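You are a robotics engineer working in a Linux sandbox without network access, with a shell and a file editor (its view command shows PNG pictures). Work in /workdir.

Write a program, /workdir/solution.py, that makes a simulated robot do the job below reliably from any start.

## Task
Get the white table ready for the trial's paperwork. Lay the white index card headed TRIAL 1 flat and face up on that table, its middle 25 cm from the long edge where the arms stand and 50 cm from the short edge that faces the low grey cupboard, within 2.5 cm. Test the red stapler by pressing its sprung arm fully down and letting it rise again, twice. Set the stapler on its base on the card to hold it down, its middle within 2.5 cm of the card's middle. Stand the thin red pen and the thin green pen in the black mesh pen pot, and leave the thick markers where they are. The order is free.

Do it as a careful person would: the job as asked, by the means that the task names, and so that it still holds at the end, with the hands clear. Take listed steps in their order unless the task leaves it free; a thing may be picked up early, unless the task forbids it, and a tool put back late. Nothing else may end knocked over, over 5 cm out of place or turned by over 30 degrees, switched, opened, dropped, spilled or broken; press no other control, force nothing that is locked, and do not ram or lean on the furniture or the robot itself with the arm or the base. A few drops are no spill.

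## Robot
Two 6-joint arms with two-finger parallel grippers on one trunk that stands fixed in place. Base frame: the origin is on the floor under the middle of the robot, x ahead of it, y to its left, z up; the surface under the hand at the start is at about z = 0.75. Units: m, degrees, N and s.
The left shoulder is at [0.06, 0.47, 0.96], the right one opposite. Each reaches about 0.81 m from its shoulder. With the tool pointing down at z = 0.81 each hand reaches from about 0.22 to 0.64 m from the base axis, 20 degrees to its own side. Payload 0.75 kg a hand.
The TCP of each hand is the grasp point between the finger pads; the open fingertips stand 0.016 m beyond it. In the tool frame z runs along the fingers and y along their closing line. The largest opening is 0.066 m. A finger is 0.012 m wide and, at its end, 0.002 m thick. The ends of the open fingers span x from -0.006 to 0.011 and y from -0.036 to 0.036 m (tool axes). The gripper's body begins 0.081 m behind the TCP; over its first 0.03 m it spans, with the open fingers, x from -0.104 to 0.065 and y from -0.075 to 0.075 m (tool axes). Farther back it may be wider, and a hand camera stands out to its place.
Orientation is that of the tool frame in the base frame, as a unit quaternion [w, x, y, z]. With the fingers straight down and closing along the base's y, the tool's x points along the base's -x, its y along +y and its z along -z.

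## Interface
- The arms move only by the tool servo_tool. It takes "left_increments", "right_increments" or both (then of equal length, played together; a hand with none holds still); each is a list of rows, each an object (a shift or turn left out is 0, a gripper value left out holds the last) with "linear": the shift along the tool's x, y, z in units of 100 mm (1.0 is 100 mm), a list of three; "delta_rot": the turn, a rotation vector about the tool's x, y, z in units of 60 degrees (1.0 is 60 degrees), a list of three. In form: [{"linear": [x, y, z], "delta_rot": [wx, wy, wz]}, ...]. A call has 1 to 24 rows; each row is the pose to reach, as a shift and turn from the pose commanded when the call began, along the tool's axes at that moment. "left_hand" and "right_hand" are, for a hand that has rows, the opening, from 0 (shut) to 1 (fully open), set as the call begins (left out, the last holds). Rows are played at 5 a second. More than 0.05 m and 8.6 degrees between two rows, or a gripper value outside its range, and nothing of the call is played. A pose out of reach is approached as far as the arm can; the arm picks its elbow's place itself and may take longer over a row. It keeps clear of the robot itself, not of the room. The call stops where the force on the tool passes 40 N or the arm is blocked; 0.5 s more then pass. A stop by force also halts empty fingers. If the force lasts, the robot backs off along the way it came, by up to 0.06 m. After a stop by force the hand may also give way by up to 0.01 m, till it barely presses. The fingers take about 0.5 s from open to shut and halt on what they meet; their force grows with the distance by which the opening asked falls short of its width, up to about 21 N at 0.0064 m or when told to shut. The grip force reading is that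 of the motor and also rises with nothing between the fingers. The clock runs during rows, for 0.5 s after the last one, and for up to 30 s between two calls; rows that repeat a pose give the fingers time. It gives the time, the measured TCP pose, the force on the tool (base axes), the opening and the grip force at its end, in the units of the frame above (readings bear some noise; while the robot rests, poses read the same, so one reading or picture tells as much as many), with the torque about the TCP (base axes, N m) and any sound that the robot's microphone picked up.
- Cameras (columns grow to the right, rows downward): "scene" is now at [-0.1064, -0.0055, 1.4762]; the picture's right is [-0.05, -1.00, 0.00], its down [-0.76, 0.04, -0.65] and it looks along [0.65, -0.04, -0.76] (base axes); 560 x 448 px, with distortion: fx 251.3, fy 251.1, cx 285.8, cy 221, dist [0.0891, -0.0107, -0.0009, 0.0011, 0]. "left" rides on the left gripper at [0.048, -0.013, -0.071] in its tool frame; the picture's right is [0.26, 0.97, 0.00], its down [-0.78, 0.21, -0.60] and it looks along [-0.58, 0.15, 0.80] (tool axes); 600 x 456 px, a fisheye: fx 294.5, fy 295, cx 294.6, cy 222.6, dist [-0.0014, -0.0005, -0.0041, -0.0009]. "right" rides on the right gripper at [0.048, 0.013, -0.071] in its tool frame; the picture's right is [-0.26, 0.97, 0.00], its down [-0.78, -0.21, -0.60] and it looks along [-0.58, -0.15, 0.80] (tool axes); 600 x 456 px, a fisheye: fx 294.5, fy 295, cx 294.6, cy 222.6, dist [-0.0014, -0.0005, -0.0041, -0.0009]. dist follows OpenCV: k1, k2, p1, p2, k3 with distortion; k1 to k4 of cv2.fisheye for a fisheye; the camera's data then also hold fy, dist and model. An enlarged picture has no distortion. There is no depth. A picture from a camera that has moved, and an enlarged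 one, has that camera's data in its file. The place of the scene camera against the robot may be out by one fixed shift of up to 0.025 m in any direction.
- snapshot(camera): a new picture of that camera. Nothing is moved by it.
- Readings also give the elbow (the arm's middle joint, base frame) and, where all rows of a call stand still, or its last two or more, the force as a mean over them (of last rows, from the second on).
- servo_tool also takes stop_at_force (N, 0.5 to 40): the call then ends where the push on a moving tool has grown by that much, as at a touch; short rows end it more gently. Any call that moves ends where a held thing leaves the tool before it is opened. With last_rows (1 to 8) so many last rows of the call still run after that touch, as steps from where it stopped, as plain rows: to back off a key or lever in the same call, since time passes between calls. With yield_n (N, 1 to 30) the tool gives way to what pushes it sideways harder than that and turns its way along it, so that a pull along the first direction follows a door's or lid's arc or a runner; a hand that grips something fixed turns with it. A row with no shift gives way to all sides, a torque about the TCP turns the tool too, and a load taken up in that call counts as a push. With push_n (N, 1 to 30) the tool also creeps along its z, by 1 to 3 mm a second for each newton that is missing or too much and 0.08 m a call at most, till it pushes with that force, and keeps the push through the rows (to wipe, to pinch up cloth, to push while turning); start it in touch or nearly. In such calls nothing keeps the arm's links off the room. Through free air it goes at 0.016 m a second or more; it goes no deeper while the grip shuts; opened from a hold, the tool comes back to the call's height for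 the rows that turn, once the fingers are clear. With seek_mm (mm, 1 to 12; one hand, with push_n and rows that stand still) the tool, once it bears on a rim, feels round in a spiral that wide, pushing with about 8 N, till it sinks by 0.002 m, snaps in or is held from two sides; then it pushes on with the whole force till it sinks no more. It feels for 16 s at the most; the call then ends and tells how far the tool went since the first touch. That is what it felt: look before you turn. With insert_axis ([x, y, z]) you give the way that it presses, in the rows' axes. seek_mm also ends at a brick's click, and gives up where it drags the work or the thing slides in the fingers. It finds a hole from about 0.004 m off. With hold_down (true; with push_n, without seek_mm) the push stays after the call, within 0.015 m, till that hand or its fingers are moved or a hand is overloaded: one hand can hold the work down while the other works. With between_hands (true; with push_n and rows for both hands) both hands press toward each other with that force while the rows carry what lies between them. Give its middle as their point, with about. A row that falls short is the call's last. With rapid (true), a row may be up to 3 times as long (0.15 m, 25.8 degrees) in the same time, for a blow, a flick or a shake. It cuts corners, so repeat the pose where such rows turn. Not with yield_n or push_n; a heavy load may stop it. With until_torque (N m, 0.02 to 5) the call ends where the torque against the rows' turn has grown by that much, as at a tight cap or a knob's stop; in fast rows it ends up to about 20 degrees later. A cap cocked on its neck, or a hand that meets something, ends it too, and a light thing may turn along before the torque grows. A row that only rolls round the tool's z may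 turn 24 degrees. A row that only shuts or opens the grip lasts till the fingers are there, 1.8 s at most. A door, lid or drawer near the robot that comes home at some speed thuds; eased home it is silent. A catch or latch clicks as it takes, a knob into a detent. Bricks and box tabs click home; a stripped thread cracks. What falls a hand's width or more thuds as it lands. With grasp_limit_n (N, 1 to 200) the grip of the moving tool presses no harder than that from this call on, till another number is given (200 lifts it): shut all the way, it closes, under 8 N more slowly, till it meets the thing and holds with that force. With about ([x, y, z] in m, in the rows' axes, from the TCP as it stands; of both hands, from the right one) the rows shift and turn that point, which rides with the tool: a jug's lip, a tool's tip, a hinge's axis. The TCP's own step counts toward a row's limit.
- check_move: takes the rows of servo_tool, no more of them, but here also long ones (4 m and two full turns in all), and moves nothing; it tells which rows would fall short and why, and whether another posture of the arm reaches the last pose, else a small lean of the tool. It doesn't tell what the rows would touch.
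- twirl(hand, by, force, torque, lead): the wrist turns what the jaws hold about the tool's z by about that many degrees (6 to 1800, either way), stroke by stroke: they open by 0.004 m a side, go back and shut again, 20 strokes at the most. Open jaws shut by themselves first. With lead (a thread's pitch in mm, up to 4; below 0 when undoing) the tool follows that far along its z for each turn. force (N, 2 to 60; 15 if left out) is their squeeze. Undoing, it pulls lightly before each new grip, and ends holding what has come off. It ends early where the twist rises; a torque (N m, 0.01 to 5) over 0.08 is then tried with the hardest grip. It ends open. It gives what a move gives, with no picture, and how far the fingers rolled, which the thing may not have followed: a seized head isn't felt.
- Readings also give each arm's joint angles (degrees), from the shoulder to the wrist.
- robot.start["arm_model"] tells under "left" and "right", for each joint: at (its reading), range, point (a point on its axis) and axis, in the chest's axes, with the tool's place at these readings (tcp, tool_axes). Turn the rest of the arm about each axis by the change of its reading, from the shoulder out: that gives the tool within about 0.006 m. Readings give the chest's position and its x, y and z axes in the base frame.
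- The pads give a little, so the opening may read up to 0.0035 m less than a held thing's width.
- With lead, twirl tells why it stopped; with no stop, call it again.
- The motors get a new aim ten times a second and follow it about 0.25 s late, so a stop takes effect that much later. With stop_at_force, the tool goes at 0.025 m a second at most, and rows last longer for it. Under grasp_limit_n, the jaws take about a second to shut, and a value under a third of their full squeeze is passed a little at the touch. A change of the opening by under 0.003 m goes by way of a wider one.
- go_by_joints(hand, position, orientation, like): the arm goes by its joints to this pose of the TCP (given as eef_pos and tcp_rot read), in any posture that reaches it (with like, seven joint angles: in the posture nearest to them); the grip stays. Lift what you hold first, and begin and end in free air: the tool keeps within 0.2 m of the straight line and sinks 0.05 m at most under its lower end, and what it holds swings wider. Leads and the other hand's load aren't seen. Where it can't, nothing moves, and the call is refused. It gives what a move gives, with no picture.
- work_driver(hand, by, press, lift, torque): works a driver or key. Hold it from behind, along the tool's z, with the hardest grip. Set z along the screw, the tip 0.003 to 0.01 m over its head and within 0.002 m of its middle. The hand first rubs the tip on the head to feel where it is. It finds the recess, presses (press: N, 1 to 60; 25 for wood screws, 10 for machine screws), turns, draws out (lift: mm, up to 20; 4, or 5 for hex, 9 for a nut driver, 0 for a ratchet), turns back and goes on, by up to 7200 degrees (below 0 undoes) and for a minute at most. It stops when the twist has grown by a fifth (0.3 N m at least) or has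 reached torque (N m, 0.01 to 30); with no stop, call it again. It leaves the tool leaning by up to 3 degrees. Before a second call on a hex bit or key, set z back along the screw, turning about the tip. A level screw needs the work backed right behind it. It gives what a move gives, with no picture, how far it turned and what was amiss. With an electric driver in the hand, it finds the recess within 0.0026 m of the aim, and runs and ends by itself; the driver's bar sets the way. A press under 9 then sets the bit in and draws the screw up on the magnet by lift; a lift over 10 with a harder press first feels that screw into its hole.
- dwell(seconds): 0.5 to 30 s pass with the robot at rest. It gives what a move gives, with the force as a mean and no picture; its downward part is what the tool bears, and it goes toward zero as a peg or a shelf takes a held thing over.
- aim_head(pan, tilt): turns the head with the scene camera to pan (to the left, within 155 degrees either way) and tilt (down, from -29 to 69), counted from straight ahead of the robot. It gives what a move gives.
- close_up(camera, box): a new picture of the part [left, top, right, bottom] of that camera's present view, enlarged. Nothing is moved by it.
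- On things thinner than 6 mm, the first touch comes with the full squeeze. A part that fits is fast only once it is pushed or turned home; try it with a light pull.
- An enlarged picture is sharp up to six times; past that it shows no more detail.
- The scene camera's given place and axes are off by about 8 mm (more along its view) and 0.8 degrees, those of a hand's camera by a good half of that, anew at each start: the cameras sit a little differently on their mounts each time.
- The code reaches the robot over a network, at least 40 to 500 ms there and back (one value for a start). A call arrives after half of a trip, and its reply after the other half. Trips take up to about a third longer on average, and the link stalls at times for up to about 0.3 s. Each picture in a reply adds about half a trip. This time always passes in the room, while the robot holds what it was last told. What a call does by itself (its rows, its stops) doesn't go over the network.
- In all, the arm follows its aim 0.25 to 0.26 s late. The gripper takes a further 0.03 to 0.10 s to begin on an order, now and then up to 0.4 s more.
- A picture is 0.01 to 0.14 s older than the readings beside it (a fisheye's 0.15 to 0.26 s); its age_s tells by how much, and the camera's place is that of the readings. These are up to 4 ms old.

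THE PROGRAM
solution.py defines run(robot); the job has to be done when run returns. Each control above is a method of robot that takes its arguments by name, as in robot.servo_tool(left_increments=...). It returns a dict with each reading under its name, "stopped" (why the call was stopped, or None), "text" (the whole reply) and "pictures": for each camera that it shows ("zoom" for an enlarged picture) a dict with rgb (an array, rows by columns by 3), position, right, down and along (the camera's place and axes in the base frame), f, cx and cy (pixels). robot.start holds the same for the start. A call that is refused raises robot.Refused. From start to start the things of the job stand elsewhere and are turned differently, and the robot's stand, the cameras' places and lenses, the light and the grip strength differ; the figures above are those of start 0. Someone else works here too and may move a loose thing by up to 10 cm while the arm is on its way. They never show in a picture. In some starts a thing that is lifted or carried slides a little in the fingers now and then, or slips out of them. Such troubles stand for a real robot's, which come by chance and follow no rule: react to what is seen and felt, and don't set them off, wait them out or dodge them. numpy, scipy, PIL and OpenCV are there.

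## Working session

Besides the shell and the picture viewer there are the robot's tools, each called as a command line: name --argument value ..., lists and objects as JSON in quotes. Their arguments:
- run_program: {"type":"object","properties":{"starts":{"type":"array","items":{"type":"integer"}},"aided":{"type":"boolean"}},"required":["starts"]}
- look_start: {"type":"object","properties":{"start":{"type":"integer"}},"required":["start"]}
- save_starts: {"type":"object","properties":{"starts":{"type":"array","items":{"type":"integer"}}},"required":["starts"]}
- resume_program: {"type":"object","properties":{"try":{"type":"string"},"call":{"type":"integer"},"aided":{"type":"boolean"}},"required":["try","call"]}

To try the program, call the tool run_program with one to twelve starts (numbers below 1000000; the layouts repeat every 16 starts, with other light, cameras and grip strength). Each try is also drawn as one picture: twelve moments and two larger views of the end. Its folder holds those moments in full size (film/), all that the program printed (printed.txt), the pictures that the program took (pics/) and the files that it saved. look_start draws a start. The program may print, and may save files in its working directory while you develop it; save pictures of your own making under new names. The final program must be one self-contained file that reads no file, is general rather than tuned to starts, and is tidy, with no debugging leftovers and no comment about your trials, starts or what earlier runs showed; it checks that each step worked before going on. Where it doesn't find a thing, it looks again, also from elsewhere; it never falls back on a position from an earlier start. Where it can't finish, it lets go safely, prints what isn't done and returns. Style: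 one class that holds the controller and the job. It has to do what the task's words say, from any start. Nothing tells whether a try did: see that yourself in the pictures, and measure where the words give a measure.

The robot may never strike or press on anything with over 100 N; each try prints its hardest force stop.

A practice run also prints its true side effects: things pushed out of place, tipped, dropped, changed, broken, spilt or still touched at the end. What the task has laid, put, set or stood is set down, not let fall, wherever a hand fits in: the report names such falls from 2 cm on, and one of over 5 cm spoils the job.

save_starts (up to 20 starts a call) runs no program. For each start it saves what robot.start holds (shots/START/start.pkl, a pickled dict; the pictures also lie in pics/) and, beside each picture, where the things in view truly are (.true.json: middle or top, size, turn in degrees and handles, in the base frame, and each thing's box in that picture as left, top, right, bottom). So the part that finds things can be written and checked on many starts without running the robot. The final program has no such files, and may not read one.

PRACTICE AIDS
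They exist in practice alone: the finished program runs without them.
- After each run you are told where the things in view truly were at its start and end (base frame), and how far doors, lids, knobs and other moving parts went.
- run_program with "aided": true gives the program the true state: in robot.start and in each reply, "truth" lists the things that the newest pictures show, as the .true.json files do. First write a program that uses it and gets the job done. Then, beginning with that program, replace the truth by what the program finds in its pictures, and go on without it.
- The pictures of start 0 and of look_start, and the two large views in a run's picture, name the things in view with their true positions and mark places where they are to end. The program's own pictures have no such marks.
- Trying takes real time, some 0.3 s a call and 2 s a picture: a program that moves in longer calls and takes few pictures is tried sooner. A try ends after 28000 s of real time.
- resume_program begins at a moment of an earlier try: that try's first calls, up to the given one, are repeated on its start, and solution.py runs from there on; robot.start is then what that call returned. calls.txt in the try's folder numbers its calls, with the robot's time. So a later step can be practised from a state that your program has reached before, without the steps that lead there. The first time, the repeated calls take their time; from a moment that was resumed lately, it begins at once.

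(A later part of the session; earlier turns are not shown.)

run_program --starts '[28,32,33,34,35,36,37,38,39,40,41,42]' --aided true

```text
start 28: the program ran to its end; ended at 354 s after 268 calls; force stops 0; side effects: none; picture: runs/015_start28/film.png
truly, at the start (base frame, m): trial card middle [0.248, 0.136, 0.751], turned 90.0 degrees; work table top [0.48, 0.31, 0.75], turned 0.0 degrees; stapler arm middle [0.492, -0.197, 0.791], turned to -0.0 degrees (shut 0.0, open 9.0); stapler middle [0.491, -0.197, 0.766], turned 0.0 degrees; pen middle [0.591, 0.176, 0.755], turned -151.0 degrees; pen pot middle [0.523, 0.454, 0.799], turned -20.0 degrees; pen middle [0.355, -0.197, 0.755], turned 81.0 degrees
truly, at the end (base frame, m): trial card middle [0.467, -0.001, 0.751], turned 88.0 degrees; work table top [0.48, 0.31, 0.75], turned 0.0 degrees; stapler arm middle [0.469, 0.004, 0.793], turned to -0.0 degrees (shut 0.0, open 9.0); stapler middle [0.468, 0.004, 0.768], turned -2.0 degrees; pen middle [0.541, 0.451, 0.821], turned 2.0 degrees; pen pot middle [0.523, 0.454, 0.799], turned -20.0 degrees; pen middle [0.526, 0.449, 0.814], turned -26.0 degrees
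truly, parts that move: stapler arm turns from 0 (shut) to 9 (open) degrees: -0 at the start, -0 to 9 on the way, -0 at the end; kitchen scale tare button slides from 0 (shut) to 2 (open) mm: -0 at the start, -0 to -0 on the way, -0 at the end

start 32: the program ran to its end; ended at 441 s after 276 calls; force stops 0; side effects: none; picture: runs/015_start32/film.png
truly, at the start (base frame, m): trial card middle [0.268, 0.23, 0.751], turned 90.0 degrees; work table top [0.43, 0.31, 0.75], turned 0.0 degrees; stapler arm middle [0.517, -0.121, 0.791], turned to -0.0 degrees (shut 0.0, open 9.0); stapler middle [0.516, -0.121, 0.766], turned 0.0 degrees; pen middle [0.523, 0.147, 0.755], turned -104.0 degrees; pen pot middle [0.412, 0.42, 0.799], turned 66.0 degrees; pen middle [0.286, -0.001, 0.755], turned -71.0 degrees
truly, at the end (base frame, m): trial card middle [0.412, 0.006, 0.751], turned 87.0 degrees; work table top [0.43, 0.31, 0.75], turned 0.0 degrees; stapler arm middle [0.413, 0.007, 0.793], turned to -0.0 degrees (shut 0.0, open 9.0); stapler middle [0.411, 0.007, 0.768], turned -3.0 degrees; pen middle [0.42, 0.421, 0.812], turned -128.0 degrees; pen pot middle [0.412, 0.42, 0.799], turned 66.0 degrees; pen middle [0.405, 0.428, 0.814], turned -116.0 degrees; kitchen scale tare button middle [0.494, -0.425, 0.769], slid to -0.0 (shut 0.0, open 0.002)
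truly, parts that move: stapler arm turns from 0 (shut) to 9 (open) degrees: -0 at the start, -0 to 9 on the way, -0 at the end; kitchen scale tare button slides from 0 (shut) to 2 (open) mm: -0 at the start, -0 to -0 on the way, -0 at the end
Looking again: the red pen has been moved

start 33: the program ran to its end; ended at 564 s after 303 calls; force stops 0; side effects: none; picture: runs/015_start33/film.png
truly, at the start (base frame, m): trial card middle [0.271, 0.349, 0.751], turned 90.0 degrees; work table top [0.48, 0.36, 0.75], turned 0.0 degrees; stapler arm middle [0.573, -0.077, 0.791], turned to -0.0 degrees (shut 0.0, open 9.0); stapler middle [0.572, -0.077, 0.766], turned 0.0 degrees; pen middle [0.61, 0.138, 0.755], turned 127.0 degrees; pen pot middle [0.612, 0.358, 0.799], turned 31.0 degrees; pen middle [0.32, 0.014, 0.755], turned 60.0 degrees
truly, at the end (base frame, m): trial card middle [0.475, 0.047, 0.751], turned 91.0 degrees; work table top [0.48, 0.36, 0.75], turned 0.0 degrees; stapler arm middle [0.473, 0.051, 0.793], turned to -0.0 degrees (shut 0.0, open 9.0); stapler middle [0.471, 0.051, 0.768], turned 2.0 degrees; pen middle [0.589, 0.369, 0.823], turned 155.0 degrees; pen pot middle [0.612, 0.358, 0.799], turned 31.0 degrees; pen middle [0.617, 0.36, 0.812], turned -148.0 degrees
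truly, parts that move: stapler arm turns from 0 (shut) to 9 (open) degrees: -0 at the start, -0 to 9 on the way, -0 at the end; kitchen scale tare button slides from 0 (shut) to 2 (open) mm: -0 at the start, -0 to -0 on the way, -0 at the end
Looking again: the red pen has been moved
Looking again: the stapler is not seen where it was

start 34: the program ran to its end; ended at 406 s after 317 calls; force stops 0; side effects: none; picture: runs/015_start34/film.png
truly, at the start (base frame, m): trial card middle [0.3, 0.178, 0.751], turned 90.0 degrees; work table top [0.38, 0.31, 0.75], turned 0.0 degrees; stapler arm middle [0.53, -0.043, 0.791], turned to -0.0 degrees (shut 0.0, open 9.0); stapler middle [0.529, -0.043, 0.766], turned 0.0 degrees; pen middle [0.461, 0.202, 0.755], turned 26.0 degrees; pen pot middle [0.42, 0.368, 0.799], turned 148.0 degrees; pen middle [0.302, -0.235, 0.755], turned 56.0 degrees
truly, at the end (base frame, m): trial card middle [0.366, 0.008, 0.751], turned 90.0 degrees; work table top [0.38, 0.31, 0.75], turned 0.0 degrees; stapler arm middle [0.363, 0.01, 0.793], turned to -0.0 degrees (shut 0.0, open 9.0); stapler middle [0.362, 0.01, 0.768], turned 0.0 degrees; pen middle [0.418, 0.36, 0.813], turned 133.0 degrees; pen pot middle [0.42, 0.368, 0.799], turned 148.0 degrees; pen middle [0.434, 0.385, 0.822], turned 46.0 degrees; kitchen scale tare button middle [0.444, -0.425, 0.769], slid to -0.0 (shut 0.0, open 0.002); block middle [0.382, 0.69, 0.803], turned 1.0 degrees; block middle [0.543, 0.517, 0.802], turned 0.0 degrees
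truly, parts that move: stapler arm turns from 0 (shut) to 9 (open) degrees: -0 at the start, -0 to 9 on the way, -0 at the end; kitchen scale tare button slides from 0 (shut) to 2 (open) mm: -0 at the start, -0 to -0 on the way, -0 at the end
Looking again: stopped in row 4 (left hand): the held thing left the tool; the commanded pose is now the measured one

start 35: the program ran to its end; ended at 400 s after 281 calls; force stops 0; side effects: none; picture: runs/015_start35/film.png
truly, at the start (base frame, m): trial card middle [0.28, 0.14, 0.751], turned 90.0 degrees; work table top [0.43, 0.31, 0.75], turned 0.0 degrees; stapler arm middle [0.503, -0.214, 0.791], turned to -0.0 degrees (shut 0.0, open 9.0); stapler middle [0.502, -0.214, 0.766], turned 0.0 degrees; pen middle [0.396, 0.205, 0.755], turned 128.0 degrees; pen pot middle [0.572, 0.154, 0.799], turned 61.0 degrees; pen middle [0.293, -0.284, 0.755], turned -128.0 degrees
truly, at the end (base frame, m): trial card middle [0.414, 0.001, 0.751], turned 87.0 degrees; work table top [0.43, 0.31, 0.75], turned 0.0 degrees; stapler arm middle [0.418, 0.003, 0.793], turned to -0.0 degrees (shut 0.0, open 9.0); stapler middle [0.417, 0.003, 0.768], turned -3.0 degrees; pen middle [0.551, 0.162, 0.822], turned -27.0 degrees; pen pot middle [0.572, 0.154, 0.799], turned 61.0 degrees; pen middle [0.574, 0.132, 0.821], turned 89.0 degrees; block middle [0.432, 0.622, 0.803], turned 1.0 degrees; kitchen scale tare button middle [0.494, -0.425, 0.769], slid to -0.0 (shut 0.0, open 0.002)
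truly, parts that move: stapler arm turns from 0 (shut) to 9 (open) degrees: -0 at the start, -0 to 9 on the way, -0 at the end; kitchen scale tare button slides from 0 (shut) to 2 (open) mm: -0 at the start, -0 to -0 on the way, -0 at the end

start 36: the program ran to its end; ended at 469 s after 292 calls; force stops 0; side effects: none; picture: runs/015_start36/film.png
truly, at the start (base frame, m): trial card middle [0.237, 0.07, 0.751], turned 90.0 degrees; work table top [0.43, 0.31, 0.75], turned 0.0 degrees; stapler arm middle [0.505, -0.095, 0.791], turned to -0.0 degrees (shut 0.0, open 9.0); stapler middle [0.504, -0.095, 0.766], turned 0.0 degrees; pen middle [0.526, 0.249, 0.755], turned -175.0 degrees; pen pot middle [0.56, 0.154, 0.799], turned -1.0 degrees; pen middle [0.357, -0.154, 0.755], turned 54.0 degrees; kitchen scale tare button middle [0.494, -0.425, 0.769], slid to -0.0 (shut 0.0, open 0.002); kitchen scale middle [0.58, -0.37, 0.759], turned -90.0 degrees
truly, at the end (base frame, m): trial card middle [0.42, 0.007, 0.751], turned 89.0 degrees; work table top [0.43, 0.31, 0.75], turned 0.0 degrees; stapler arm middle [0.415, 0.004, 0.793], turned to -0.0 degrees (shut 0.0, open 9.0); stapler middle [0.413, 0.004, 0.768], turned -1.0 degrees; pen middle [0.569, 0.155, 0.814], turned -45.0 degrees; pen pot middle [0.56, 0.154, 0.799], turned -1.0 degrees; pen middle [0.569, 0.133, 0.82], turned 155.0 degrees; block middle [0.432, 0.627, 0.803], turned 1.0 degrees; kitchen scale tare button middle [0.494, -0.425, 0.769], slid to -0.0 (shut 0.0, open 0.002)
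truly, parts that move: stapler arm turns from 0 (shut) to 9 (open) degrees: -0 at the start, -0 to 9 on the way, -0 at the end; kitchen scale tare button slides from 0 (shut) to 2 (open) mm: -0 at the start, -0 to -0 on the way, -0 at the end

start 37: the program ran to its end; ended at 403 s after 288 calls; force stops 0; side effects: none; picture: runs/015_start37/film.png
truly, at the start (base frame, m): trial card middle [0.334, 0.101, 0.751], turned 90.0 degrees; work table top [0.43, 0.31, 0.75], turned 0.0 degrees; stapler arm middle [0.631, -0.137, 0.791], turned to -0.0 degrees (shut 0.0, open 9.0); stapler middle [0.63, -0.137, 0.766], turned 0.0 degrees; pen middle [0.616, 0.185, 0.755], turned 156.0 degrees; pen pot middle [0.619, 0.292, 0.799], turned 134.0 degrees; pen middle [0.233, -0.117, 0.755], turned 79.0 degrees; kitchen scale middle [0.58, -0.37, 0.759], turned -90.0 degrees
truly, at the end (base frame, m): trial card middle [0.414, 0.002, 0.751], turned 92.0 degrees; work table top [0.43, 0.31, 0.75], turned 0.0 degrees; stapler arm middle [0.411, 0.004, 0.793], turned to -0.0 degrees (shut 0.0, open 9.0); stapler middle [0.409, 0.004, 0.768], turned 2.0 degrees; pen middle [0.631, 0.275, 0.821], turned -38.0 degrees; pen pot middle [0.619, 0.292, 0.799], turned 134.0 degrees; pen middle [0.595, 0.302, 0.824], turned -26.0 degrees; block middle [0.432, 0.609, 0.803], turned 1.0 degrees; kitchen scale tare button middle [0.494, -0.425, 0.769], slid to -0.0 (shut 0.0, open 0.002)
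truly, parts that move: stapler arm turns from 0 (shut) to 9 (open) degrees: -0 at the start, -0 to 9 on the way, -0 at the end; kitchen scale tare button slides from 0 (shut) to 2 (open) mm: -0 at the start, -0 to -0 on the way, -0 at the end
Looking again: the green pen slipped out of the fingers
Looking again: stopped (left hand): the held thing left the tool; the commanded pose is now the measured one
Looking again: stopped in row 17 (right hand): the held thing left the tool; the commanded pose is now the measured one

start 38: the program ran to its end; ended at 355 s after 265 calls; force stops 0; side effects: none; picture: runs/015_start38/film.png
truly, at the start (base frame, m): trial card middle [0.259, 0.16, 0.751], turned 90.0 degrees; work table top [0.43, 0.31, 0.75], turned 0.0 degrees; stapler arm middle [0.457, -0.145, 0.791], turned to -0.0 degrees (shut 0.0, open 9.0); stapler middle [0.456, -0.145, 0.766], turned 0.0 degrees; pen middle [0.566, 0.124, 0.755], turned 108.0 degrees; pen pot middle [0.581, 0.403, 0.799], turned 116.0 degrees; pen middle [0.306, -0.019, 0.755], turned 64.0 degrees
truly, at the end (base frame, m): trial card middle [0.411, 0.004, 0.751], turned 90.0 degrees; work table top [0.43, 0.31, 0.75], turned 0.0 degrees; stapler arm middle [0.408, 0.004, 0.793], turned to -0.0 degrees (shut 0.0, open 9.0); stapler middle [0.407, 0.004, 0.768], turned 0.0 degrees; pen middle [0.602, 0.413, 0.821], turned 20.0 degrees; pen pot middle [0.581, 0.403, 0.799], turned 116.0 degrees; pen middle [0.569, 0.38, 0.823], turned -143.0 degrees; kitchen scale tare button middle [0.494, -0.425, 0.769], slid to -0.0 (shut 0.0, open 0.002); block middle [0.432, 0.698, 0.803], turned 1.0 degrees
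truly, parts that move: stapler arm turns from 0 (shut) to 9 (open) degrees: -0 at the start, -0 to 9 on the way, -0 at the end; kitchen scale tare button slides from 0 (shut) to 2 (open) mm: -0 at the start, -0 to -0 on the way, -0 at the end
Looking again: the red pen has been moved

start 39: the program ran to its end; ended at 440 s after 318 calls; force stops 0; side effects: none; picture: runs/015_start39/film.png
truly, at the start (base frame, m): trial card middle [0.26, 0.218, 0.751], turned 90.0 degrees; work table top [0.48, 0.31, 0.75], turned 0.0 degrees; stapler arm middle [0.433, -0.112, 0.791], turned to -0.0 degrees (shut 0.0, open 9.0); stapler middle [0.432, -0.112, 0.766], turned 0.0 degrees; pen middle [0.4, 0.25, 0.755], turned -46.0 degrees; pen pot middle [0.401, 0.385, 0.799], turned 17.0 degrees; pen middle [0.281, -0.258, 0.755], turned 32.0 degrees
truly, at the end (base frame, m): trial card middle [0.473, 0.004, 0.751], turned 90.0 degrees; work table top [0.48, 0.31, 0.75], turned 0.0 degrees; stapler arm middle [0.476, 0.01, 0.793], turned to -0.0 degrees (shut 0.0, open 9.0); stapler middle [0.474, 0.01, 0.768], turned 0.0 degrees; pen middle [0.406, 0.406, 0.822], turned 53.0 degrees; pen pot middle [0.401, 0.385, 0.799], turned 17.0 degrees; pen middle [0.41, 0.36, 0.823], turned -93.0 degrees; block middle [0.408, 0.657, 0.803], turned 1.0 degrees
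truly, parts that move: stapler arm turns from 0 (shut) to 9 (open) degrees: -0 at the start, -0 to 9 on the way, -0 at the end; kitchen scale tare button slides from 0 (shut) to 2 (open) mm: -0 at the start, -0 to -0 on the way, -0 at the end

start 40: the program ran to its end; ended at 329 s after 235 calls; force stops 0; side effects: none; picture: runs/015_start40/film.png
truly, at the start (base frame, m): trial card middle [0.372, 0.067, 0.751], turned 90.0 degrees; work table top [0.38, 0.31, 0.75], turned 0.0 degrees; stapler arm middle [0.52, -0.216, 0.791], turned to -0.0 degrees (shut 0.0, open 9.0); stapler middle [0.519, -0.216, 0.766], turned 0.0 degrees; pen middle [0.549, 0.09, 0.755], turned -84.0 degrees; pen pot middle [0.466, 0.242, 0.799], turned -3.0 degrees; pen middle [0.37, -0.148, 0.755], turned -104.0 degrees; kitchen scale tare button middle [0.444, -0.425, 0.769], slid to -0.0 (shut 0.0, open 0.002); kitchen scale middle [0.53, -0.37, 0.759], turned -90.0 degrees
truly, at the end (base frame, m): trial card middle [0.371, 0.0, 0.751], turned 89.0 degrees; work table top [0.38, 0.31, 0.75], turned 0.0 degrees; stapler arm middle [0.375, 0.006, 0.793], turned to -0.0 degrees (shut 0.0, open 9.0); stapler middle [0.373, 0.006, 0.768], turned -1.0 degrees; pen middle [0.466, 0.219, 0.822], turned 86.0 degrees; pen pot middle [0.466, 0.242, 0.799], turned -2.0 degrees; pen middle [0.453, 0.222, 0.822], turned 67.0 degrees; block middle [0.382, 0.563, 0.803], turned 1.0 degrees; kitchen scale tare button middle [0.444, -0.425, 0.769], slid to -0.0 (shut 0.0, open 0.002); block middle [0.38, 0.719, 0.804], turned 3.0 degrees
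truly, parts that move: stapler arm turns from 0 (shut) to 9 (open) degrees: -0 at the start, -0 to 9 on the way, -0 at the end; kitchen scale tare button slides from 0 (shut) to 2 (open) mm: -0 at the start, -0 to -0 on the way, -0 at the end

start 41: the program ran to its end; ended at 373 s after 267 calls; force stops 0; side effects: none; picture: runs/015_start41/film.png
truly, at the start (base frame, m): trial card middle [0.383, 0.019, 0.751], turned 90.0 degrees; work table top [0.48, 0.36, 0.75], turned 0.0 degrees; stapler arm middle [0.544, -0.079, 0.791], turned to -0.0 degrees (shut 0.0, open 9.0); stapler middle [0.543, -0.079, 0.766], turned 0.0 degrees; pen middle [0.433, 0.192, 0.755], turned 21.0 degrees; pen pot middle [0.614, 0.314, 0.799], turned 65.0 degrees; pen middle [0.27, -0.131, 0.755], turned -74.0 degrees
truly, at the end (base frame, m): trial card middle [0.467, 0.046, 0.751], turned 89.0 degrees; work table top [0.48, 0.36, 0.75], turned 0.0 degrees; stapler arm middle [0.465, 0.047, 0.793], turned to -0.0 degrees (shut 0.0, open 9.0); stapler middle [0.464, 0.046, 0.768], turned 20.0 degrees; pen middle [0.591, 0.323, 0.823], turned -28.0 degrees; pen pot middle [0.614, 0.314, 0.799], turned 65.0 degrees; pen middle [0.632, 0.303, 0.82], turned 157.0 degrees
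truly, parts that move: stapler arm turns from 0 (shut) to 9 (open) degrees: -0 at the start, -0 to 9 on the way, -0 at the end; kitchen scale tare button slides from 0 (shut) to 2 (open) mm: -0 at the start, -0 to -0 on the way, -0 at the end

start 42: the program ran to its end; ended at 523 s after 324 calls; force stops 0; side effects: none; picture: runs/015_start42/film.png
truly, at the start (base frame, m): trial card middle [0.215, 0.154, 0.751], turned 90.0 degrees; work table top [0.43, 0.26, 0.75], turned 0.0 degrees; stapler arm middle [0.421, -0.179, 0.791], turned to -0.0 degrees (shut 0.0, open 9.0); stapler middle [0.42, -0.179, 0.766], turned 0.0 degrees; pen middle [0.351, 0.143, 0.755], turned 149.0 degrees; pen pot middle [0.548, 0.244, 0.799], turned 77.0 degrees; pen middle [0.292, -0.289, 0.755], turned 128.0 degrees; block middle [0.559, 0.435, 0.802], turned 0.0 degrees
truly, at the end (base frame, m): trial card middle [0.42, -0.046, 0.751], turned 91.0 degrees; work table top [0.43, 0.26, 0.75], turned 0.0 degrees; stapler arm middle [0.416, -0.046, 0.793], turned to -0.0 degrees (shut 0.0, open 9.0); stapler middle [0.414, -0.046, 0.768], turned 1.0 degrees; pen middle [0.543, 0.25, 0.813], turned 4.0 degrees; pen pot middle [0.548, 0.244, 0.799], turned 77.0 degrees; pen middle [0.532, 0.223, 0.823], turned -111.0 degrees; block middle [0.398, 0.607, 0.803], turned 1.0 degrees; kitchen scale tare button middle [0.494, -0.475, 0.769], slid to -0.0 (shut 0.0, open 0.002)
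truly, parts that move: stapler arm turns from 0 (shut) to 9 (open) degrees: -0 at the start, -0 to 9 on the way, -0 at the end; kitchen scale tare button slides from 0 (shut) to 2 (open) mm: -0 at the start, -0 to -0 on the way, -0 at the end
Looking again: the red pen has been moved
```

```bash
cd /workdir && ls && wc -l src/* && cat build.sh && python3 dev/audit.py '015_*' | head -120
```

```text
build.sh
dev
pics
runs
shots
solution.py
src
src_old
start0
  271 src/a_head.py
  143 src/b_arm.py
  315 src/c_see.py
  202 src/d_cal.py
  131 src/e_plan.py
  339 src/f_job.py
 1401 total
#!/bin/sh
cd /workdir; cat src/a_head.py src/b_arm.py src/c_see.py src/d_cal.py src/e_plan.py src/f_job.py > solution.py
[ "$1" = final ] || cat dev/debug.py >> solution.py
python3 -c "import ast;ast.parse(open('solution.py').read())" && wc -l solution.py
28  |red |green |test P8.7 P9.0 |slide |slide |weigh
32  |red r>66@move791 r>24@move768 !moved |red |green |test P9.0 P8.7 |slide |weigh
33  |red r>93@move790 !moved |red |green |test P9.0 P8.8 |slide |slide |weigh !was |weigh
34  |red !one r>12@swing1124 |red |green |green |test P9.0 P9.0 |slide |weigh
35  |red |green |green |test P9.0 P9.0 |slide |weigh P1.7 P1.4
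36  |red |green |green |test P8.8 P8.7 |slide |slide |weigh
37  |red |green !fingers |green !one |green |test P9.0 P9.0 |slide |weigh
38  |red r>93@move793 !moved |red |green |test P9.0 P9.0 |slide |weigh
39  |red |green |green |test P9.0 P9.0 |slide |slide |weigh
40  |red |green |test P9.0 P8.9 |slide |weigh P1.3 P1.1
41  |red |green |green |test P9.0 P9.0 |slide |weigh
42  |red r>49@move795 r>23@move764 !moved |red |green |green |test P9.0 P9.0 |slide |slide |weigh
```

```bash
cd /workdir && cat src/a_head.py src/b_arm.py
```

```text
"""Gets the white table ready: pens into the pot, card to its place, stapler tested and set on it.

The head camera is first calibrated against the fingertips. Its pictures are laid onto the table
plane as a chart, in which the things and the free room are found. The job is a loop that looks,
does the next step that is still missing and looks again. Lengths are in m, angles in degrees.
"""
from collections import Counter
from functools import partial
from itertools import product
from types import SimpleNamespace as Record

import cv2
import numpy as np
from scipy.ndimage import map_coordinates
from scipy.optimize import least_squares
from scipy.spatial.transform import Rotation

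UP = np.array([0.0, 0.0, 1.0])

# The robot.
HANDS = ("left", "right")
SIDE = {"left": 1.0, "right": -1.0}
SHOULDER = {hand: np.array([0.06, 0.47 * SIDE[hand], 0.96]) for hand in HANDS}
UPPER_ARM = np.array([0.0596, 0.0, 0.3])
FOREARM, WRIST_TO_TCP, WRIST_REACH = 0.3, 0.1997, 0.586
JOINT_RANGE = np.array([[-100, -70, 15, -160, -97, -168], [120, 66, 168, 160, 120, 168]])
PARKED = np.array([0.0, -35.0, 105.0, 0.0, 100.0, 0.0])
LEANING_FORWARD = np.array([35.0, 15.0, 65.0, 0.0, 100.0, 35.0])
REACHING_DOWN = np.array([40.0, 45.0, 75.0, 0.0, 60.0, 40.0])
POINTING_DOWN = np.diag([-1.0, 1.0, -1.0])
FULL_OPENING = 0.066
FINGERTIP = np.array([0.005, 0.0, 0.016])  # middle of the tip's edge, tool frame
TIP_CORNER = np.array([0.010, 0.0, 0.014])  # its end on the side of the hand camera, as pictures show it
OPEN_CORNERS = TIP_CORNER + np.array([[0.0, 0.034, 0.0], [0.0, -0.034, 0.0]])
HAND_CAMERA = np.array([0.048, 0.0, -0.071])
DECK_X, DECK_Z = 0.19, 0.80  # front edge and top of the plate that the arms stand on
GUARDED_CORNER, GUARDED_GAP = np.array([0.17, 0.82]), 0.015  # x and z of what the robot keeps its hands away from
SHOWING_POSES = (  # x, y, way and amount of lean in which the left hand shows its tips to the head
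    (0.25, 0.30, 150, 30), (0.25, 0.30, -90, 55), (0.48, 0.28, -60, 80), (0.42, 0.20, -120, 30), (0.25, 0.10, 180, 45),
    (0.46, 0.02, -70, 55), (0.26, 0.02, -60, 80), (0.28, 0.14, 10, 85), (0.34, 0.02, 0, 0), (0.48, 0.28, 0, 0))
LAG = np.array([[0.25, 0.9, 0.8], [-0.15, -0.55, 0.0]])  # of the three big joints, turning back and on
LAG_PER_REACH = np.array([[0.0, 3.4, 0.0], [0.0, 1.6, 0.0]])

# The job.
TABLE_Z, FLAT_Z, CLUTTER_Z, TRAVEL_Z = 0.75, 0.785, 0.88, 0.96
RACK_CORNER = np.array([0.50, 0.80])  # from the long and the short edge; its wires are too thin to chart
FROM_LONG_EDGE, FROM_SHORT_EDGE = 0.25, 0.50
NAMES = {"red": "red pen", "green": "green pen", "pot": "pen pot", "stapler": "stapler", "card": "card"}
PEN_COLOURS = ("red", "green")
PEN_LENGTH, PEN_RADIUS = 0.142, 0.005
PEN_BARREL, PEN_SLEEVE = (-0.0625, 0.019), (0.019, 0.052)  # along the pen, from its middle
POT_RADIUS, POT_HEIGHT, POT_FLOOR = 0.040, 0.098, 0.005
POT_WITH_PENS = np.array([(radius * np.cos(angle), radius * np.sin(angle), z) for angle in np.arange(12) * np.pi / 6
                          for radius, z in ((0.045, 0.0), (0.065, 0.12), (0.045, 0.15))])
CARD_SIZE = (0.076, 0.127)
CARD_RULES = 0.0256 - 0.0084 * np.arange(5)  # ruled lines, from the middle away from the heading
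STAPLER_ARM, STAPLER_BASE = (  # corners of their outlines, with x toward the hinge
    np.array([(x, side * y, z) for x, y, z in corners for side in (-1, 1)]) / 1000
    for corners in (((-67, 9.5, 46), (-60, 16, 47), (-40, 9, 56), (-22, 18.5, 49), (67.5, 15, 31.5), (65, 14, 44)),
                    ((-75, 10, 2), (-66, 19, 2), (70, 18, 2))))
STAPLER_THUMB, STAPLER_STROKE = np.array([-0.040, 0.0, 0.056]), 0.016
STAPLER_SHAPE = np.vstack([STAPLER_ARM, STAPLER_BASE])
PEN_SHAPE = np.linspace([-PEN_LENGTH / 2, 0, PEN_RADIUS], [PEN_LENGTH / 2, 0, PEN_RADIUS], 9)
PEN_GRIP = 0.043  # from the pen's middle toward the end that stays on top
PEN_OPENING = 0.036
BOXES = {"red": (0.076, 0.012, 0.016), "green": (0.076, 0.012, 0.016), "stapler": (0.08, 0.023, 0.066)}
CORES = {"red": PEN_SHAPE[1:-1], "green": PEN_SHAPE[1:-1], "stapler": np.linspace([-0.06, 0, 0.04], [0.06, 0, 0.04], 7),
         "pot": np.array(list(product((-0.02, 0, 0.02), (-0.02, 0, 0.02), [POT_FLOOR])))}
EASY_COST = 4.0  # of a plan that needs no awkward grip or posture
MOST_TRIES = 8

# The charts.
CELL = 0.001
WORK_AREA = (0.12, 0.86, -0.56, 0.76)  # x from, x to, y from, y to


def turn(axis, degrees):
    return Rotation.from_rotvec(np.radians(degrees) * np.asarray(axis, float)).as_matrix()


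def about_y(degrees):
    c, s = np.cos(np.radians(degrees)), np.sin(np.radians(degrees))
    return np.array([[c, 0, s], [0, 1, 0], [-s, 0, c]])


def about_z(degrees):
    c, s = np.cos(np.radians(degrees)), np.sin(np.radians(degrees))
    return np.array([[c, -s, 0], [s, c, 0], [0, 0, 1]])


def heading(degrees):
    return about_z(degrees)[:, 0]


def bearing(vector):
    return np.degrees(np.arctan2(vector[1], vector[0]))


def wrapped(degrees):
    return (degrees + 180) % 360 - 180


def askew(yaw, other):
    """The angle between two lines that have no front or back."""
    return abs(wrapped(2 * (yaw - other))) / 2


def apart(a, b):
    """Level distance between points."""
    return np.linalg.norm((np.asarray(a) - b)[..., :2], axis=-1)


def at_height(point, z):
    return np.array([point[0], point[1], z])


def grid(xs, ys, zs):
    return np.array(list(product(xs, ys, zs)), float)


def placed(thing, points):
    """Points in a thing's own frame, given in the base frame."""
    return thing.at + np.asarray(points) @ about_z(thing.yaw).T


def seen_from(thing, points):
    """Points of the base frame, given in a thing's own frame."""
    return (np.asarray(points) - thing.at) @ about_z(thing.yaw)


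def gap_between(points, others):
    return np.linalg.norm(np.reshape(points, (-1, 1, 3)) - others, axis=-1).min()


def tool_axes(yaw, pitch=0.0, roll=0.0):
    """Fingers down with the hand camera looking toward yaw; pitch swings the tips that way."""
    return about_z(yaw) @ turn([1, 0, 0], roll) @ about_y(-pitch) @ POINTING_DOWN


def between(start, end, step, degrees=7.0):
    """Poses along the straight way after start, up to end."""
    shift = end[0] - start[0]
    swing = Rotation.from_matrix(start[1].T @ end[1]).as_rotvec(degrees=True)
    count = int(max(np.linalg.norm(shift) / step, np.linalg.norm(swing) / degrees)) + 1
    return [(start[0] + share * shift, start[1] @ turn(swing, share)) for share in np.arange(1, count + 1) / count]


def shifted(pose, shift):
    return pose[0] + shift, pose[1]


def tips_at(spot, axes):
    """The tool pose that puts the fingertips on a spot."""
    return spot - axes @ FINGERTIP, axes


def tips_of(pose):
    return pose[0] + pose[1] @ FINGERTIP


def wrist_of(hand, pose):
    return pose[0] - WRIST_TO_TCP * pose[1][:, 2] - SHOULDER[hand]


def pose_of(hand, joints):
    swing, lift, bend, roll, pitch, spin = joints
    upper = about_z(-SIDE[hand] * swing) @ about_y(lift)
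    fore = upper @ about_y(bend)
    axes = fore @ about_z(-SIDE[hand] * roll) @ about_y(pitch) @ about_z(-SIDE[hand] * spin)
    return SHOULDER[hand] + upper @ UPPER_ARM + FOREARM * fore[:, 2] + WRIST_TO_TCP * axes[:, 2], axes


def postures(hand, pose):
    """The joint angles for a pose, with the wrist either way round."""
    wrist, upper = wrist_of(hand, pose), np.linalg.norm(UPPER_ARM)
    reach = np.clip(np.linalg.norm(wrist), 0.05, upper + FOREARM - 1e-6)
    crank, slope = bearing(UPPER_ARM[[2, 0]]), bearing([wrist[2], np.hypot(*wrist[:2])])
    bend = crank + np.degrees(np.arccos((reach ** 2 - upper ** 2 - FOREARM ** 2) / (2 * upper * FOREARM)))
    lift = slope - crank - np.degrees(np.arccos((reach ** 2 + upper ** 2 - FOREARM ** 2) / (2 * upper * reach)))
    rest = (about_z(bearing(wrist)) @ about_y(lift + bend)).T @ pose[1]
    roll, spin = bearing(rest[:, 2]), bearing([-rest[2, 0], rest[2, 1]])
    pitch = np.degrees(np.arccos(np.clip(rest[2, 2], -1, 1)))
    both = [[bearing(wrist), lift, bend, roll, pitch, spin], [bearing(wrist), lift, bend, roll + 180, -pitch, spin + 180]]
    return wrapped(np.array(both) * [-SIDE[hand], 1, 1, -SIDE[hand], 1, -SIDE[hand]])


def nearest_posture(hand, pose, joints):
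    return min(postures(hand, pose), key=lambda posture: abs(wrapped(posture - joints)).sum())


def read_posture(hand, pose, joints, error):
    """The joint readings near the given ones at which the tool truly has a pose."""
    return nearest_posture(hand, shifted(pose, -error[6:]), joints) - error[:6]


def true_pose(hand, read, joints, error):
    """A read pose, put right for the arm's six joint offsets and the shift of its base."""
    plain, corrected = pose_of(hand, joints), pose_of(hand, joints + error[:6])
    return read[0] + corrected[0] - plain[0] + error[6:], corrected[1] @ plain[1].T @ read[1]


def project(view, points):
    """Pixels at which a view shows points of the base frame."""
    x, y, z = np.moveaxis((np.asarray(points) - view.eye) @ view.axes, -1, 0)
    k = view.dist
    if view.fisheye:
        radius = np.hypot(x, y) + 1e-9
        angle = np.minimum(np.arctan2(radius, z), 1.5)
        scale = angle * np.polyval([k[3], k[2], k[1], k[0], 1], angle ** 2) / radius
        u, v = x * scale, y * scale
    else:
        x, y = x / np.maximum(z, 1e-3), y / np.maximum(z, 1e-3)
        r2 = np.minimum(x * x + y * y, 5)
        scale = np.polyval([k[4], k[1], k[0], 1], r2)
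        u = x * scale + 2 * k[2] * x * y + k[3] * (r2 + 2 * x * x)
        v = y * scale + 2 * k[3] * x * y + k[2] * (r2 + 2 * y * y)
    return np.stack([u, v], -1) * view.focal + view.centre


def morph(mask, operation, cells):
    kernel = cv2.getStructuringElement(cv2.MORPH_ELLIPSE, (cells, cells))
    return cv2.morphologyEx(mask.astype(np.uint8), operation, kernel) > 0


def blurred(layer, cells):
    return cv2.GaussianBlur(layer.astype(np.float32), (0, 0), cells)


def cells_of(chart, points):
    """Where points appear in a chart: along the line of sight, down on the table."""
    rays = np.asarray(points) - chart.eye
    ground = chart.eye[:2] + rays[..., :2] * (chart.eye[2] - TABLE_Z) / np.maximum(-rays[..., 2:], 1e-3)
    return (ground - chart.origin) / CELL


def points_of(chart, cells, z):
    """The points at height z that appear in these cells."""
    ground = chart.origin + np.asarray(cells) * CELL
    level = chart.eye[:2] + (ground - chart.eye[:2]) * (chart.eye[2] - z) / (chart.eye[2] - TABLE_Z)
    return np.concatenate([level, np.full(level.shape[:-1] + (1,), z)], -1)


def sample(chart, layer, points):
    where = np.moveaxis(cells_of(chart, points), -1, 0)
    return map_coordinates(layer, where, output=np.float32, order=1)


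def blobs(mask, least, most):
    """The cells of each patch whose area lies within the bounds."""
    count, labels, stats, _ = cv2.connectedComponentsWithStats(mask.astype(np.uint8))
    return [np.argwhere(labels == i) for i in range(1, count) if least <= stats[i, 4] <= most]


def main_axis(points):
    middle = points.mean(0)
    return middle, np.linalg.svd(points - middle, full_matrices=False)[2][0]


def climb(score, start, steps):
    """Pattern search for the highest score near start."""
    best, top = np.array(start, float), score(start)
    for scale in (4, 2, 1):
        moves = np.vstack([np.diag(steps), -np.diag(steps)]) * scale
        for _ in range(25):
            scores = [score(best + move) for move in moves]
            if max(scores) <= top:
                break
            best, top = best + moves[np.argmax(scores)], max(scores)
    return best, top




class TableSetter:
    """The controller and the job. A pose is a pair of the TCP's place and the tool's axes."""

    def __init__(self, robot):
        self.robot = robot
        self.reading = robot.start
        self.overview = None
        self.head_error = np.zeros(6)
        self.arm_error = {hand: np.zeros(9) for hand in HANDS}
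        self.lag = {hand: LAG.copy() for hand in HANDS}
        self.command = {hand: self.read_pose(hand) for hand in HANDS}
        self.goal = None
        self.table = None
        self.things = dict.fromkeys(NAMES)
        self.last_card = None
        self.doubted = {}
        self.attempt = None
        self.failures = []
        self.held = None
        self.put_in = set()
        self.standing = {}
        self.presses = 0

    # ------------------------------------------------------------------ the arms

    def read_pose(self, hand):
        axes = Rotation.from_quat(np.roll(self.reading[f"{hand}_tcp_rot"], -1)).as_matrix()
        return np.array(self.reading[f"{hand}_eef_pos"]), axes

    def read_joints(self, hand):
        return np.delete(self.reading[f"{hand}_joint angles"], 2)

    def pose(self, hand):
        return true_pose(hand, self.read_pose(hand), self.read_joints(hand), self.arm_error[hand])

    def joints(self, hand):
        return self.read_joints(hand) + self.arm_error[hand][:6]

    def tips(self, hand):
        return tips_of(self.pose(hand))

    def opening(self, hand):
        return self.reading[f"{hand}_grip_width"]

    def upward_force(self, hand):
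        return self.reading[f"{hand}_wrist_force"][2]

    def trail(self, hand):
        """How far the tool stays above its command; this grows as it presses down on something."""
        return self.read_pose(hand)[0][2] - self.command[hand][0][2]

    def play(self, hand, commands, opening=None):
        path = [self.command[hand]]
        for command in commands:
            path += between(path[-1], command, 0.045, 8.0)
        for first in range(1, len(path), 24):
            (place, axes), batch = path[first - 1], path[first:first + 24]
            order = {f"{hand}_increments": [
                {"linear": (axes.T @ (pose[0] - place) / 0.1).tolist(),
                 "delta_rot": (Rotation.from_matrix(axes.T @ pose[1]).as_rotvec(degrees=True) / 60).tolist()}
                for pose in batch]}
            if opening is not None:
                order[f"{hand}_hand"] = min(opening / FULL_OPENING, 1.0)
            self.reading = self.robot.servo_tool(**order)
            self.arrived(hand, batch[-1])

    def arrived(self, hand, command):
        stopped = self.reading["stopped"]
        if "would meet the robot" in self.reading["text"]:
            stopped = f"the {hand} arm came too near the robot itself"
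        self.command[hand] = self.read_pose(hand) if stopped else command
        if stopped:
            raise RuntimeError(stopped)

    def grip(self, hand, opening):
        self.play(hand, [self.command[hand]] * 4, opening)

    def nudge(self, hand, shift):
        """Shifts the command as it stands, so that a touch keeps its pressure."""
        path = between(self.command[hand], shifted(self.command[hand], shift), 0.01)
        self.play(hand, path + path[-1:])

    def move(self, hand, poses, step=0.02, opening=None):
        """Goes straight through the poses, leading each big joint by what friction holds it back."""
        path = [self.pose(hand)]
        for pose in poses:
            path += between(path[-1], pose, step)
        reached, ordered = (postures(hand, pose)[0, :3] for pose in (self.read_pose(hand), self.command[hand]))
        joints, ways, commands = self.read_joints(hand), np.zeros(3), []
        for pose in path[1:]:
            joints = read_posture(hand, pose, joints, self.arm_error[hand])
            for j in np.flatnonzero(abs(joints[:3] - reached) > 0.15):
                ways[j], reached[j] = np.sign(joints[j] - reached[j]), joints[j]
                ordered[j] = joints[j] - self.lag[hand][int(ways[j] > 0), j]
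            commands.append(pose_of(hand, np.r_[ordered, joints[3:]]))
        self.play(hand, commands[:1] + commands + commands[-1:], opening)
        lag = (postures(hand, self.read_pose(hand)) - postures(hand, self.command[hand]))[0]
        for j in np.flatnonzero(ways):
            self.lag[hand][int(ways[j] > 0), j] = np.clip(lag[j], -1.5, 4.5)

    def swing(self, hand, joints):
        """Goes through free air to a posture."""
        start, end = self.read_joints(hand), joints - self.arm_error[hand][:6]
        place, axes = pose_of(hand, end)
        try:
            self.reading = self.robot.go_by_joints(
                hand=hand, position=place.tolist(), like=np.insert(end, 2, 0.0).tolist(),
                orientation=np.roll(Rotation.from_matrix(axes).as_quat(), 1).tolist())
            self.arrived(hand, (place, axes))
        except self.robot.Refused:
            count = int(abs(end - start).max() / 4) + 2
            self.play(hand, [pose_of(hand, posture) for posture in np.linspace(start, end, count)[1:]])
        self.lag[hand] = LAG + LAG_PER_REACH * apart(place, SHOULDER[hand])

    def soft_step(self, hand):
        """A step that changes a touch by a few newtons; the arm is stiffer near its shoulder."""
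        return np.clip(0.012 * apart(self.tips(hand), SHOULDER[hand]) ** 2, 0.0012, 0.003)

    def feel_down(self, hand, lowest, firmness=1):
        """Lowers the fingertips in small steps; tells whether they came to rest above lowest."""
        step, history = self.soft_step(hand), []
        for _ in range(60):
            self.nudge(hand, -step * UP)
            height, force = self.tips(hand)[2], self.upward_force(hand)
            if len(history) >= firmness:
                stalled = history[-firmness][0] - height < 0.35 * step * firmness
                if stalled and force > min(np.median(history, axis=0)[1], 8) + 1 + 3.5 * firmness:
                    return True
            if force > 15 + 5 * firmness:
                return True
            if height < lowest:
                break
            history.append((height, force))
        return False

    def ease_off(self, hand):
        """Takes the pressure off a touch without leaving it."""
        joints = nearest_posture(hand, self.read_pose(hand), self.read_joints(hand))
        joints[:3] -= [0.45, 0.55] @ self.lag[hand]
        self.play(hand, [pose_of(hand, joints)] * 3)
```

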